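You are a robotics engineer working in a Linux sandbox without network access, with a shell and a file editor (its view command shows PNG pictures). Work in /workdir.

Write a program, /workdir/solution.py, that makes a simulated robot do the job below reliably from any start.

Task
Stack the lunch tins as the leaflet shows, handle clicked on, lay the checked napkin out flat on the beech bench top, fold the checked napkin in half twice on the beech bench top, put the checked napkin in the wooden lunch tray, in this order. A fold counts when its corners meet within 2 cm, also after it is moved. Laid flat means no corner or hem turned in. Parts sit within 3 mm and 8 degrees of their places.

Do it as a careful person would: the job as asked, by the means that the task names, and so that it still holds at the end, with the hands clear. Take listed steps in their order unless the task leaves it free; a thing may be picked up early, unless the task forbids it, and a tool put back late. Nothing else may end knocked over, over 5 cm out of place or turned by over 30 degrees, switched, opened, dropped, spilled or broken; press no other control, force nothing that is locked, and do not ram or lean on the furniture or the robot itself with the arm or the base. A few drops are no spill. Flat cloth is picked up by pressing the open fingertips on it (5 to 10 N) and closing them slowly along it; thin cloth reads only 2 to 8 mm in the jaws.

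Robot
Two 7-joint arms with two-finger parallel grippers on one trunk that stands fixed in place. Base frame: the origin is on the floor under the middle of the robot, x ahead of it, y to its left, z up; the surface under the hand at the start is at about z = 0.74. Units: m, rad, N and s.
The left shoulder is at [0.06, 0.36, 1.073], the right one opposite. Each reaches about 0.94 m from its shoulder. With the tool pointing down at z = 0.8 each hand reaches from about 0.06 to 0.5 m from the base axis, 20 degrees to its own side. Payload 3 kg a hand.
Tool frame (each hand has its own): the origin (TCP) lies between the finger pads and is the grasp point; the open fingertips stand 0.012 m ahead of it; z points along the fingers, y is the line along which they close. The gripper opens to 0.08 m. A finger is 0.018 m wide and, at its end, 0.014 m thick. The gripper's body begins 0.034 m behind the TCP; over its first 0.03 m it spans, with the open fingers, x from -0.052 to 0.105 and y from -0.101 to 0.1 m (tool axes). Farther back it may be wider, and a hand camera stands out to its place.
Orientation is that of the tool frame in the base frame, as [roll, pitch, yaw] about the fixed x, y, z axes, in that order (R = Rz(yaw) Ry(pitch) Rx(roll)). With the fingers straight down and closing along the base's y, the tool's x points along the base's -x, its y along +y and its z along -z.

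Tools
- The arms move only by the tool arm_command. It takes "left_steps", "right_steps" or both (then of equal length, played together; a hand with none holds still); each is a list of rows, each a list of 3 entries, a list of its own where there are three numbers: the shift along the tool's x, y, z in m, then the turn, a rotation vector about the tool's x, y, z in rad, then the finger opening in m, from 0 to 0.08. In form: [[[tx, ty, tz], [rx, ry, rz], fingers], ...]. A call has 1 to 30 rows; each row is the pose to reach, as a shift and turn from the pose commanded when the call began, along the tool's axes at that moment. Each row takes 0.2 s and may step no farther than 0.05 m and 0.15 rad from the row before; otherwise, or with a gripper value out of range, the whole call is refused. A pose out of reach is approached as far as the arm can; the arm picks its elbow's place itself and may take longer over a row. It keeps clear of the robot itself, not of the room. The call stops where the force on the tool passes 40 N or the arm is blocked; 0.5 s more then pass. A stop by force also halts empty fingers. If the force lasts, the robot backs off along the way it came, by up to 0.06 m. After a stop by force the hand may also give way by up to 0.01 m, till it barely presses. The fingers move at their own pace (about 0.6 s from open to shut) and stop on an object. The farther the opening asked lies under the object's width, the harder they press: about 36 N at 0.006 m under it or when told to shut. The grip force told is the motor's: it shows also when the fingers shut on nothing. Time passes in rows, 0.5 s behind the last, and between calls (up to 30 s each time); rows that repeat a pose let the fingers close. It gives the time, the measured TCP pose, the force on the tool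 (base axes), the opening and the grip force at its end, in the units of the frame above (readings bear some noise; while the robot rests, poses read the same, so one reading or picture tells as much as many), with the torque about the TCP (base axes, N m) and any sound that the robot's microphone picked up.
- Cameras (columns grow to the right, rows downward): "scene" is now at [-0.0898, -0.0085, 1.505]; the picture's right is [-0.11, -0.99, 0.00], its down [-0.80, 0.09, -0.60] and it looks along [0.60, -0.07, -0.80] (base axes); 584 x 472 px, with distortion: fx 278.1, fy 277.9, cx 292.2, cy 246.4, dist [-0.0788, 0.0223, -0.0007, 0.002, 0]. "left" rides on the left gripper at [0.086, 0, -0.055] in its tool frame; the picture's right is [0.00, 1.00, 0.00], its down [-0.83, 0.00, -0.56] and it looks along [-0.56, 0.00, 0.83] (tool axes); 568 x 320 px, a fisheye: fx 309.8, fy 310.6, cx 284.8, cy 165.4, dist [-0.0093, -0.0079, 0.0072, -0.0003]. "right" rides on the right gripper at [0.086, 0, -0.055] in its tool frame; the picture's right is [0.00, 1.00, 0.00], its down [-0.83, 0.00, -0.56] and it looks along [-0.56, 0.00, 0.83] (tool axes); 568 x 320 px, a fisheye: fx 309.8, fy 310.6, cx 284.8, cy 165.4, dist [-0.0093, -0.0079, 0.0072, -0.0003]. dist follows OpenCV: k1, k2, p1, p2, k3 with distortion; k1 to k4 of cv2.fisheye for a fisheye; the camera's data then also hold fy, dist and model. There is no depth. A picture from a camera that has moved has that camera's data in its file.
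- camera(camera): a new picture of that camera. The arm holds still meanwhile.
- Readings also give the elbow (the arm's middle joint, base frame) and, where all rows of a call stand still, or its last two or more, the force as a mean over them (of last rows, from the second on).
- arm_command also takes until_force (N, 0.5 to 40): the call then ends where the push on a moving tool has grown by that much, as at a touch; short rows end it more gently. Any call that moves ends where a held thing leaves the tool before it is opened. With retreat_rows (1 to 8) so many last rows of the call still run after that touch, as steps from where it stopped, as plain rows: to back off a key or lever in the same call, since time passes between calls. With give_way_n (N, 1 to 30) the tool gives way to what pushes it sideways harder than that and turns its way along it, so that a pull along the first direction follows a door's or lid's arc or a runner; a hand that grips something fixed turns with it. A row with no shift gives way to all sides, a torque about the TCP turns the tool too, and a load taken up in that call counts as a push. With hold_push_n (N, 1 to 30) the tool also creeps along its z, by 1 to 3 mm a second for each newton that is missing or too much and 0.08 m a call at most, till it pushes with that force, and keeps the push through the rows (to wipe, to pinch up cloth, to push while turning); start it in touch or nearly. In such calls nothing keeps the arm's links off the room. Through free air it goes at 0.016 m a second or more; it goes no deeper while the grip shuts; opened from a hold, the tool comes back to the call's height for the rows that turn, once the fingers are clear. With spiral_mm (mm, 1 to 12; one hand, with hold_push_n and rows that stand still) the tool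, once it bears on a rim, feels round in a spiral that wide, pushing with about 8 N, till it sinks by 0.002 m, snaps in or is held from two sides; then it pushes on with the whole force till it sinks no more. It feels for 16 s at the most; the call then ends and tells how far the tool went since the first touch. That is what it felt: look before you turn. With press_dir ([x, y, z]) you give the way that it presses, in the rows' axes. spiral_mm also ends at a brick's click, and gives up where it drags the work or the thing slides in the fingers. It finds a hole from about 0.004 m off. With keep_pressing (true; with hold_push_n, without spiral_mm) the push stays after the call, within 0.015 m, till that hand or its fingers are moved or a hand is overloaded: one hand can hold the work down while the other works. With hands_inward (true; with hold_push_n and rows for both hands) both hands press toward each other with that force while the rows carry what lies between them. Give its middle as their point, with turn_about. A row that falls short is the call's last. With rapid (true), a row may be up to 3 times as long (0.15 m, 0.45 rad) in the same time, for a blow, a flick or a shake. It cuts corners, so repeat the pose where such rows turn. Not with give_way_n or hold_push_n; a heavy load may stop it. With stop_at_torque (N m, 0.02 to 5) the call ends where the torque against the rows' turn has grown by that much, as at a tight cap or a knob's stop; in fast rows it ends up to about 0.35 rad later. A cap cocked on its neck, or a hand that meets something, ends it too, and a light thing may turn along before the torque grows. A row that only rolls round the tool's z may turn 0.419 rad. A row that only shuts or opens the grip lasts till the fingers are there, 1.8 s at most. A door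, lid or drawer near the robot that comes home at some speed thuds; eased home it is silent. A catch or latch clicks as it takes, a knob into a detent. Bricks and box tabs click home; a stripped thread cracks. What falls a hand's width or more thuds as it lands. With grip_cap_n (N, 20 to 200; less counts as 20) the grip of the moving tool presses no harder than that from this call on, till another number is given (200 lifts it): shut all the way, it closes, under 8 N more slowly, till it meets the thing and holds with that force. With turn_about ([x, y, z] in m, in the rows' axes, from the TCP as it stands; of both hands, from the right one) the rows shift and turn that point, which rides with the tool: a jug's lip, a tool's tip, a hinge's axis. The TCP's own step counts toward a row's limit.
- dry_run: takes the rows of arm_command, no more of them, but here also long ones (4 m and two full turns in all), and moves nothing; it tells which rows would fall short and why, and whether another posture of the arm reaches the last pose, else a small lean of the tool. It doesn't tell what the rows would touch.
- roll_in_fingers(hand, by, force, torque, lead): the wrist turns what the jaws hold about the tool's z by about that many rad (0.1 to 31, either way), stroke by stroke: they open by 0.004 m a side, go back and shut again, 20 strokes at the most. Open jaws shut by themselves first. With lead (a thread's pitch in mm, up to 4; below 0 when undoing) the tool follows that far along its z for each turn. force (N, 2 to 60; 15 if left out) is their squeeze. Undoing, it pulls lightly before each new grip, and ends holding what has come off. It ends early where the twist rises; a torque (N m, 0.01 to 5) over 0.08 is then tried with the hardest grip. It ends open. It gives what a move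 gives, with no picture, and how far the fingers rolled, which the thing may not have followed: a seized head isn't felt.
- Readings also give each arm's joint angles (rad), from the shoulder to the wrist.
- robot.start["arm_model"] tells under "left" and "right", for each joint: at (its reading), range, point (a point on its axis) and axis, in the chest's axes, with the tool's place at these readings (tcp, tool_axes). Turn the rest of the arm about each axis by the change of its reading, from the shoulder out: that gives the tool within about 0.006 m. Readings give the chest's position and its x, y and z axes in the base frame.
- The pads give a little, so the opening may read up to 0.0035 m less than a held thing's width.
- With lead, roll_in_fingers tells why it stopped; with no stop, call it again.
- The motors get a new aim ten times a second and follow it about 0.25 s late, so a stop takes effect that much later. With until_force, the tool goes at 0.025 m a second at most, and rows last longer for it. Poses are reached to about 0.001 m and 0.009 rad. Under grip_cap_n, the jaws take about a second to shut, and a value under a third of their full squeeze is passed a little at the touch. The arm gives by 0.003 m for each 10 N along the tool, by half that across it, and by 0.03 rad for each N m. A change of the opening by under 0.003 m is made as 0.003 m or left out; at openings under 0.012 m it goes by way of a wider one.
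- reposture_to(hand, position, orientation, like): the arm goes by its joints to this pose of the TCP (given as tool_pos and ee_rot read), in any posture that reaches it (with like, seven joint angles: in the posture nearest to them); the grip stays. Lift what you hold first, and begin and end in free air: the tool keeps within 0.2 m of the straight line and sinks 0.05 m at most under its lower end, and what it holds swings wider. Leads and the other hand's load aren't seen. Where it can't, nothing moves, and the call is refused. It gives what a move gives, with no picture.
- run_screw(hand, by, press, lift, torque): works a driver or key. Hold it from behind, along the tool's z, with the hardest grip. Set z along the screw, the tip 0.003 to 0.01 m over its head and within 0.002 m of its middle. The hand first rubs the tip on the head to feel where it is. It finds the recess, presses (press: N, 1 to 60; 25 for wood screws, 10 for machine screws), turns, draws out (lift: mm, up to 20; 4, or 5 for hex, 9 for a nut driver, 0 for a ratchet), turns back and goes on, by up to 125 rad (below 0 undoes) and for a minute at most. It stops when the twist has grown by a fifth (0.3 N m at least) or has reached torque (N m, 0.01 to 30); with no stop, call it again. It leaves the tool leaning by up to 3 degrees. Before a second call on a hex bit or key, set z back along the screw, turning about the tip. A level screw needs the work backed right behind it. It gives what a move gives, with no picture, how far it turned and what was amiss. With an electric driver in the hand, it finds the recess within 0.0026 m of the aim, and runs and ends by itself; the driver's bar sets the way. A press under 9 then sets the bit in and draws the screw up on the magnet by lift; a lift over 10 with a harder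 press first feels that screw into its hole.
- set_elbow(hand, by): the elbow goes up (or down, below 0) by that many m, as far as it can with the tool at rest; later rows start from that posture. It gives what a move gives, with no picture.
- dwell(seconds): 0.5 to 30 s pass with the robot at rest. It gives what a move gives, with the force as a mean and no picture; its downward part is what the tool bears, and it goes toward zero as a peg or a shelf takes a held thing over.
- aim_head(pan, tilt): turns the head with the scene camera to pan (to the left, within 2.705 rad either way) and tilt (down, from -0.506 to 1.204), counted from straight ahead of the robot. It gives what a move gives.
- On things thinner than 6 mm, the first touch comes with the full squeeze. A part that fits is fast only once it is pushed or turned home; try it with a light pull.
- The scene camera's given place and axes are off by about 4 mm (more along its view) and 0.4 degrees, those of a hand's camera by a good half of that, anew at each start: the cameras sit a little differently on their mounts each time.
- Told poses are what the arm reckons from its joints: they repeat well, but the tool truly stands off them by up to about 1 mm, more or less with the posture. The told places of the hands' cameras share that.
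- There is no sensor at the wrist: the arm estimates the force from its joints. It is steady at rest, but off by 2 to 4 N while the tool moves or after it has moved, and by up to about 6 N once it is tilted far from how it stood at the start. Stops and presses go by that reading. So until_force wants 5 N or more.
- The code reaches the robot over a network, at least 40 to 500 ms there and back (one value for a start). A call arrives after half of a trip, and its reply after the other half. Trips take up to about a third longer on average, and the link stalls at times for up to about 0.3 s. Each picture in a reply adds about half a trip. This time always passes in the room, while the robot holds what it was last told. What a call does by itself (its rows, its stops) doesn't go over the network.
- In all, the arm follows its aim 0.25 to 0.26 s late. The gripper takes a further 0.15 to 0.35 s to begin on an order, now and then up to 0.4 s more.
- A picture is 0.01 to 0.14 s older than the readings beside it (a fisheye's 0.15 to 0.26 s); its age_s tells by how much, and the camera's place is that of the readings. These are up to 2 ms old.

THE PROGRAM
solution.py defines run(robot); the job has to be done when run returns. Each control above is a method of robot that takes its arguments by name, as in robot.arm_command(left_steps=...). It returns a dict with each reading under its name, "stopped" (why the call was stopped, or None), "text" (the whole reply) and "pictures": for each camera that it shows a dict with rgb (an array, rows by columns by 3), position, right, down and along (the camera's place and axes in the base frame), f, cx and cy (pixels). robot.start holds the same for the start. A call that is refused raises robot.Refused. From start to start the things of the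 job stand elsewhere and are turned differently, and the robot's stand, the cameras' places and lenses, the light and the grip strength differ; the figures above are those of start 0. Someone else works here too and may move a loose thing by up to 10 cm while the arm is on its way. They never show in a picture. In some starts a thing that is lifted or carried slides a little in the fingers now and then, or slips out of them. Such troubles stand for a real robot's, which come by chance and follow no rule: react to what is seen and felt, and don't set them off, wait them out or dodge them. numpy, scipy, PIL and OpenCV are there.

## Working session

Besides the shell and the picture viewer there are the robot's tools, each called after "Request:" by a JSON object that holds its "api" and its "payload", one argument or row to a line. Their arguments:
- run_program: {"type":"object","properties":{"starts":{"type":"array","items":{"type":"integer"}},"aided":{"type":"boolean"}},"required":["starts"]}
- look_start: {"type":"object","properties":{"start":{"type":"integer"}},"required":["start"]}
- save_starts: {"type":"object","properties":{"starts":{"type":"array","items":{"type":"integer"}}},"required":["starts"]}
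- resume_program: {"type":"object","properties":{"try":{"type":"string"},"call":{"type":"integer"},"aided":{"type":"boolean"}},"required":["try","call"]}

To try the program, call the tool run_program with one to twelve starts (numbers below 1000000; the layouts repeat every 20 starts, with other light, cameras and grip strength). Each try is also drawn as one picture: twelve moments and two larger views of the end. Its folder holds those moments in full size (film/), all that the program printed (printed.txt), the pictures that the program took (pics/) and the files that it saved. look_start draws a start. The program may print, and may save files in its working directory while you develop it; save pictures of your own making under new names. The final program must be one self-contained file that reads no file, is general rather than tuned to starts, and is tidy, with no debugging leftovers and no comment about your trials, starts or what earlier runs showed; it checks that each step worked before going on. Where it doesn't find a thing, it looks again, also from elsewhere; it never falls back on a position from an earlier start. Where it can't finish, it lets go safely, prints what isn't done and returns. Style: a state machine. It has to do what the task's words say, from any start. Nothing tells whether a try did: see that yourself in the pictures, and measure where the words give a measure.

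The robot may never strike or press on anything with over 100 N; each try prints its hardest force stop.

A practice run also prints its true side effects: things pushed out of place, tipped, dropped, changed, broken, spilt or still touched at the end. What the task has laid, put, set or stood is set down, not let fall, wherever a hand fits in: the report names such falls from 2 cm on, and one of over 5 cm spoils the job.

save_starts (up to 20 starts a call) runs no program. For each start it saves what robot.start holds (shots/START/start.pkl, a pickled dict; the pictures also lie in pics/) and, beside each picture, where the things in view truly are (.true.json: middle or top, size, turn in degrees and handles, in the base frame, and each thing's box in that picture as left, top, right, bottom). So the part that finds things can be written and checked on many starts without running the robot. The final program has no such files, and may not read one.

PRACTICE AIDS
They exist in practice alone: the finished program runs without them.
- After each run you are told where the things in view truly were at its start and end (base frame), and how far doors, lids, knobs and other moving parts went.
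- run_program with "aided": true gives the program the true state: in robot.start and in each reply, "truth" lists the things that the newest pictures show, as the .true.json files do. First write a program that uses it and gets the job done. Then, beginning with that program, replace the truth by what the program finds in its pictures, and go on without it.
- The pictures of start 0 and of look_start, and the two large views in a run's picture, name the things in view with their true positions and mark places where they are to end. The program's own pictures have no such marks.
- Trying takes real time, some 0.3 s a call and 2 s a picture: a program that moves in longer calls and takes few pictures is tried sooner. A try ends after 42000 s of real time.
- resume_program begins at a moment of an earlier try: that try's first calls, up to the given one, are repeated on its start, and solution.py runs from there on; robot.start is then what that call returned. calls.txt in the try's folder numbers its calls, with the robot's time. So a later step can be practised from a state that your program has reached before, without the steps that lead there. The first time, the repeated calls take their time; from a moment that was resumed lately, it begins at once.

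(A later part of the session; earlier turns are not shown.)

View /workdir/dev/a.png

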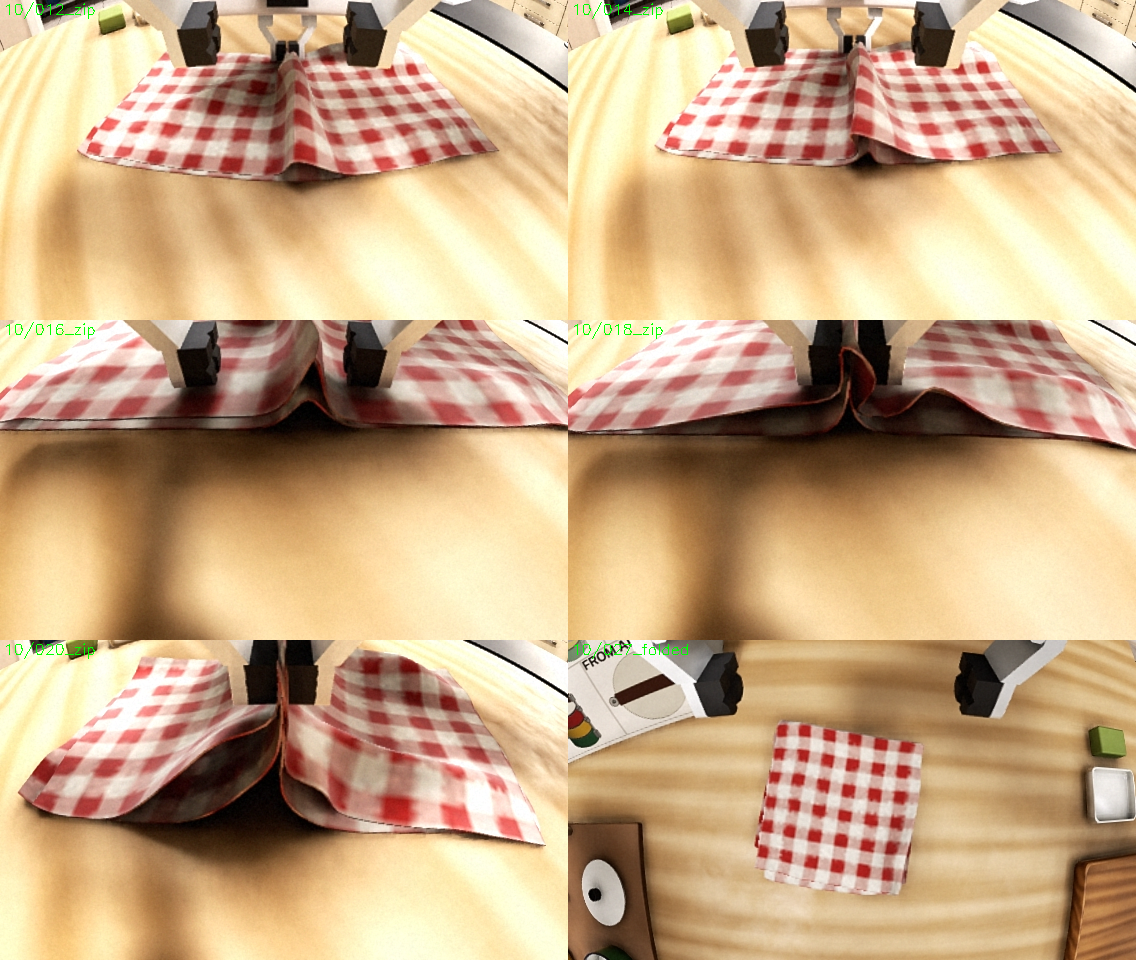

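```bash
cd /workdir; ls dev; wc -l dev/p[0-9]*.py
```

```text
a.png
b.png
build.sh
dbg.py
ed.py
exp1.py
last.sh
layouts.py
lg.sh
lib0.py
m.py
mont.png
mont.py
old_p6_v1.py
old_p7_v2.py
old_p7_v3.py
old_p7_v4.py
old_p7_v4b.py
old_p7_v5.py
old_p7_v6.py
old_p7_v7.py
old_p9_v7.py
p1_core.py
p2_arms.py
p3_room.py
p4_partsee.py
p5_tins.py
p6_clothsee.py
p7_napkin.py
p8_tray.py
p9_job.py
t_bias.py
t_cl.py
t_crop.py
t_d.py
t_dims.py
t_far.py
t_find.py
t_fit.py
t_geo.py
t_h2.py
t_h3.py
t_h4.py
t_h5.py
t_h6.py
t_h7.py
t_handle.py
t_heap.py
t_held.py
t_hem.py
t_inhand.py
t_leaf.py
t_lid2.py
t_mix.py
t_mock.py
t_moved.py
t_pair.py
t_plan.py
t_plan2.py
t_raw.py
t_room.py
t_seg.py
t_show.py
t_show2.py
t_smoke.py
t_sv.py
t_tray.py
t_z.py
tl.py
vis.py
x_29.py
x_30.py
x_33.py
x_34.py
x_35.py
x_36.py
x_37.py
x_40.py
x_41.py
x_43.py
x_45.py
x_all.py
x_cloth2.py
x_cloth3.py
x_f1.py
x_f2.py
x_f3.py
x_f4.py
x_f5.py
x_f6.py
x_k1.py
x_lib.py
x_nap.py
x_r1.py
x_room.py
x_survey.py
x_t1.py
x_t2.py
x_v.py
   257 dev/p1_core.py
   117 dev/p2_arms.py
   124 dev/p3_room.py
   220 dev/p4_partsee.py
   311 dev/p5_tins.py
   180 dev/p6_clothsee.py
   613 dev/p7_napkin.py
    73 dev/p8_tray.py
   117 dev/p9_job.py
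  2012 total
```

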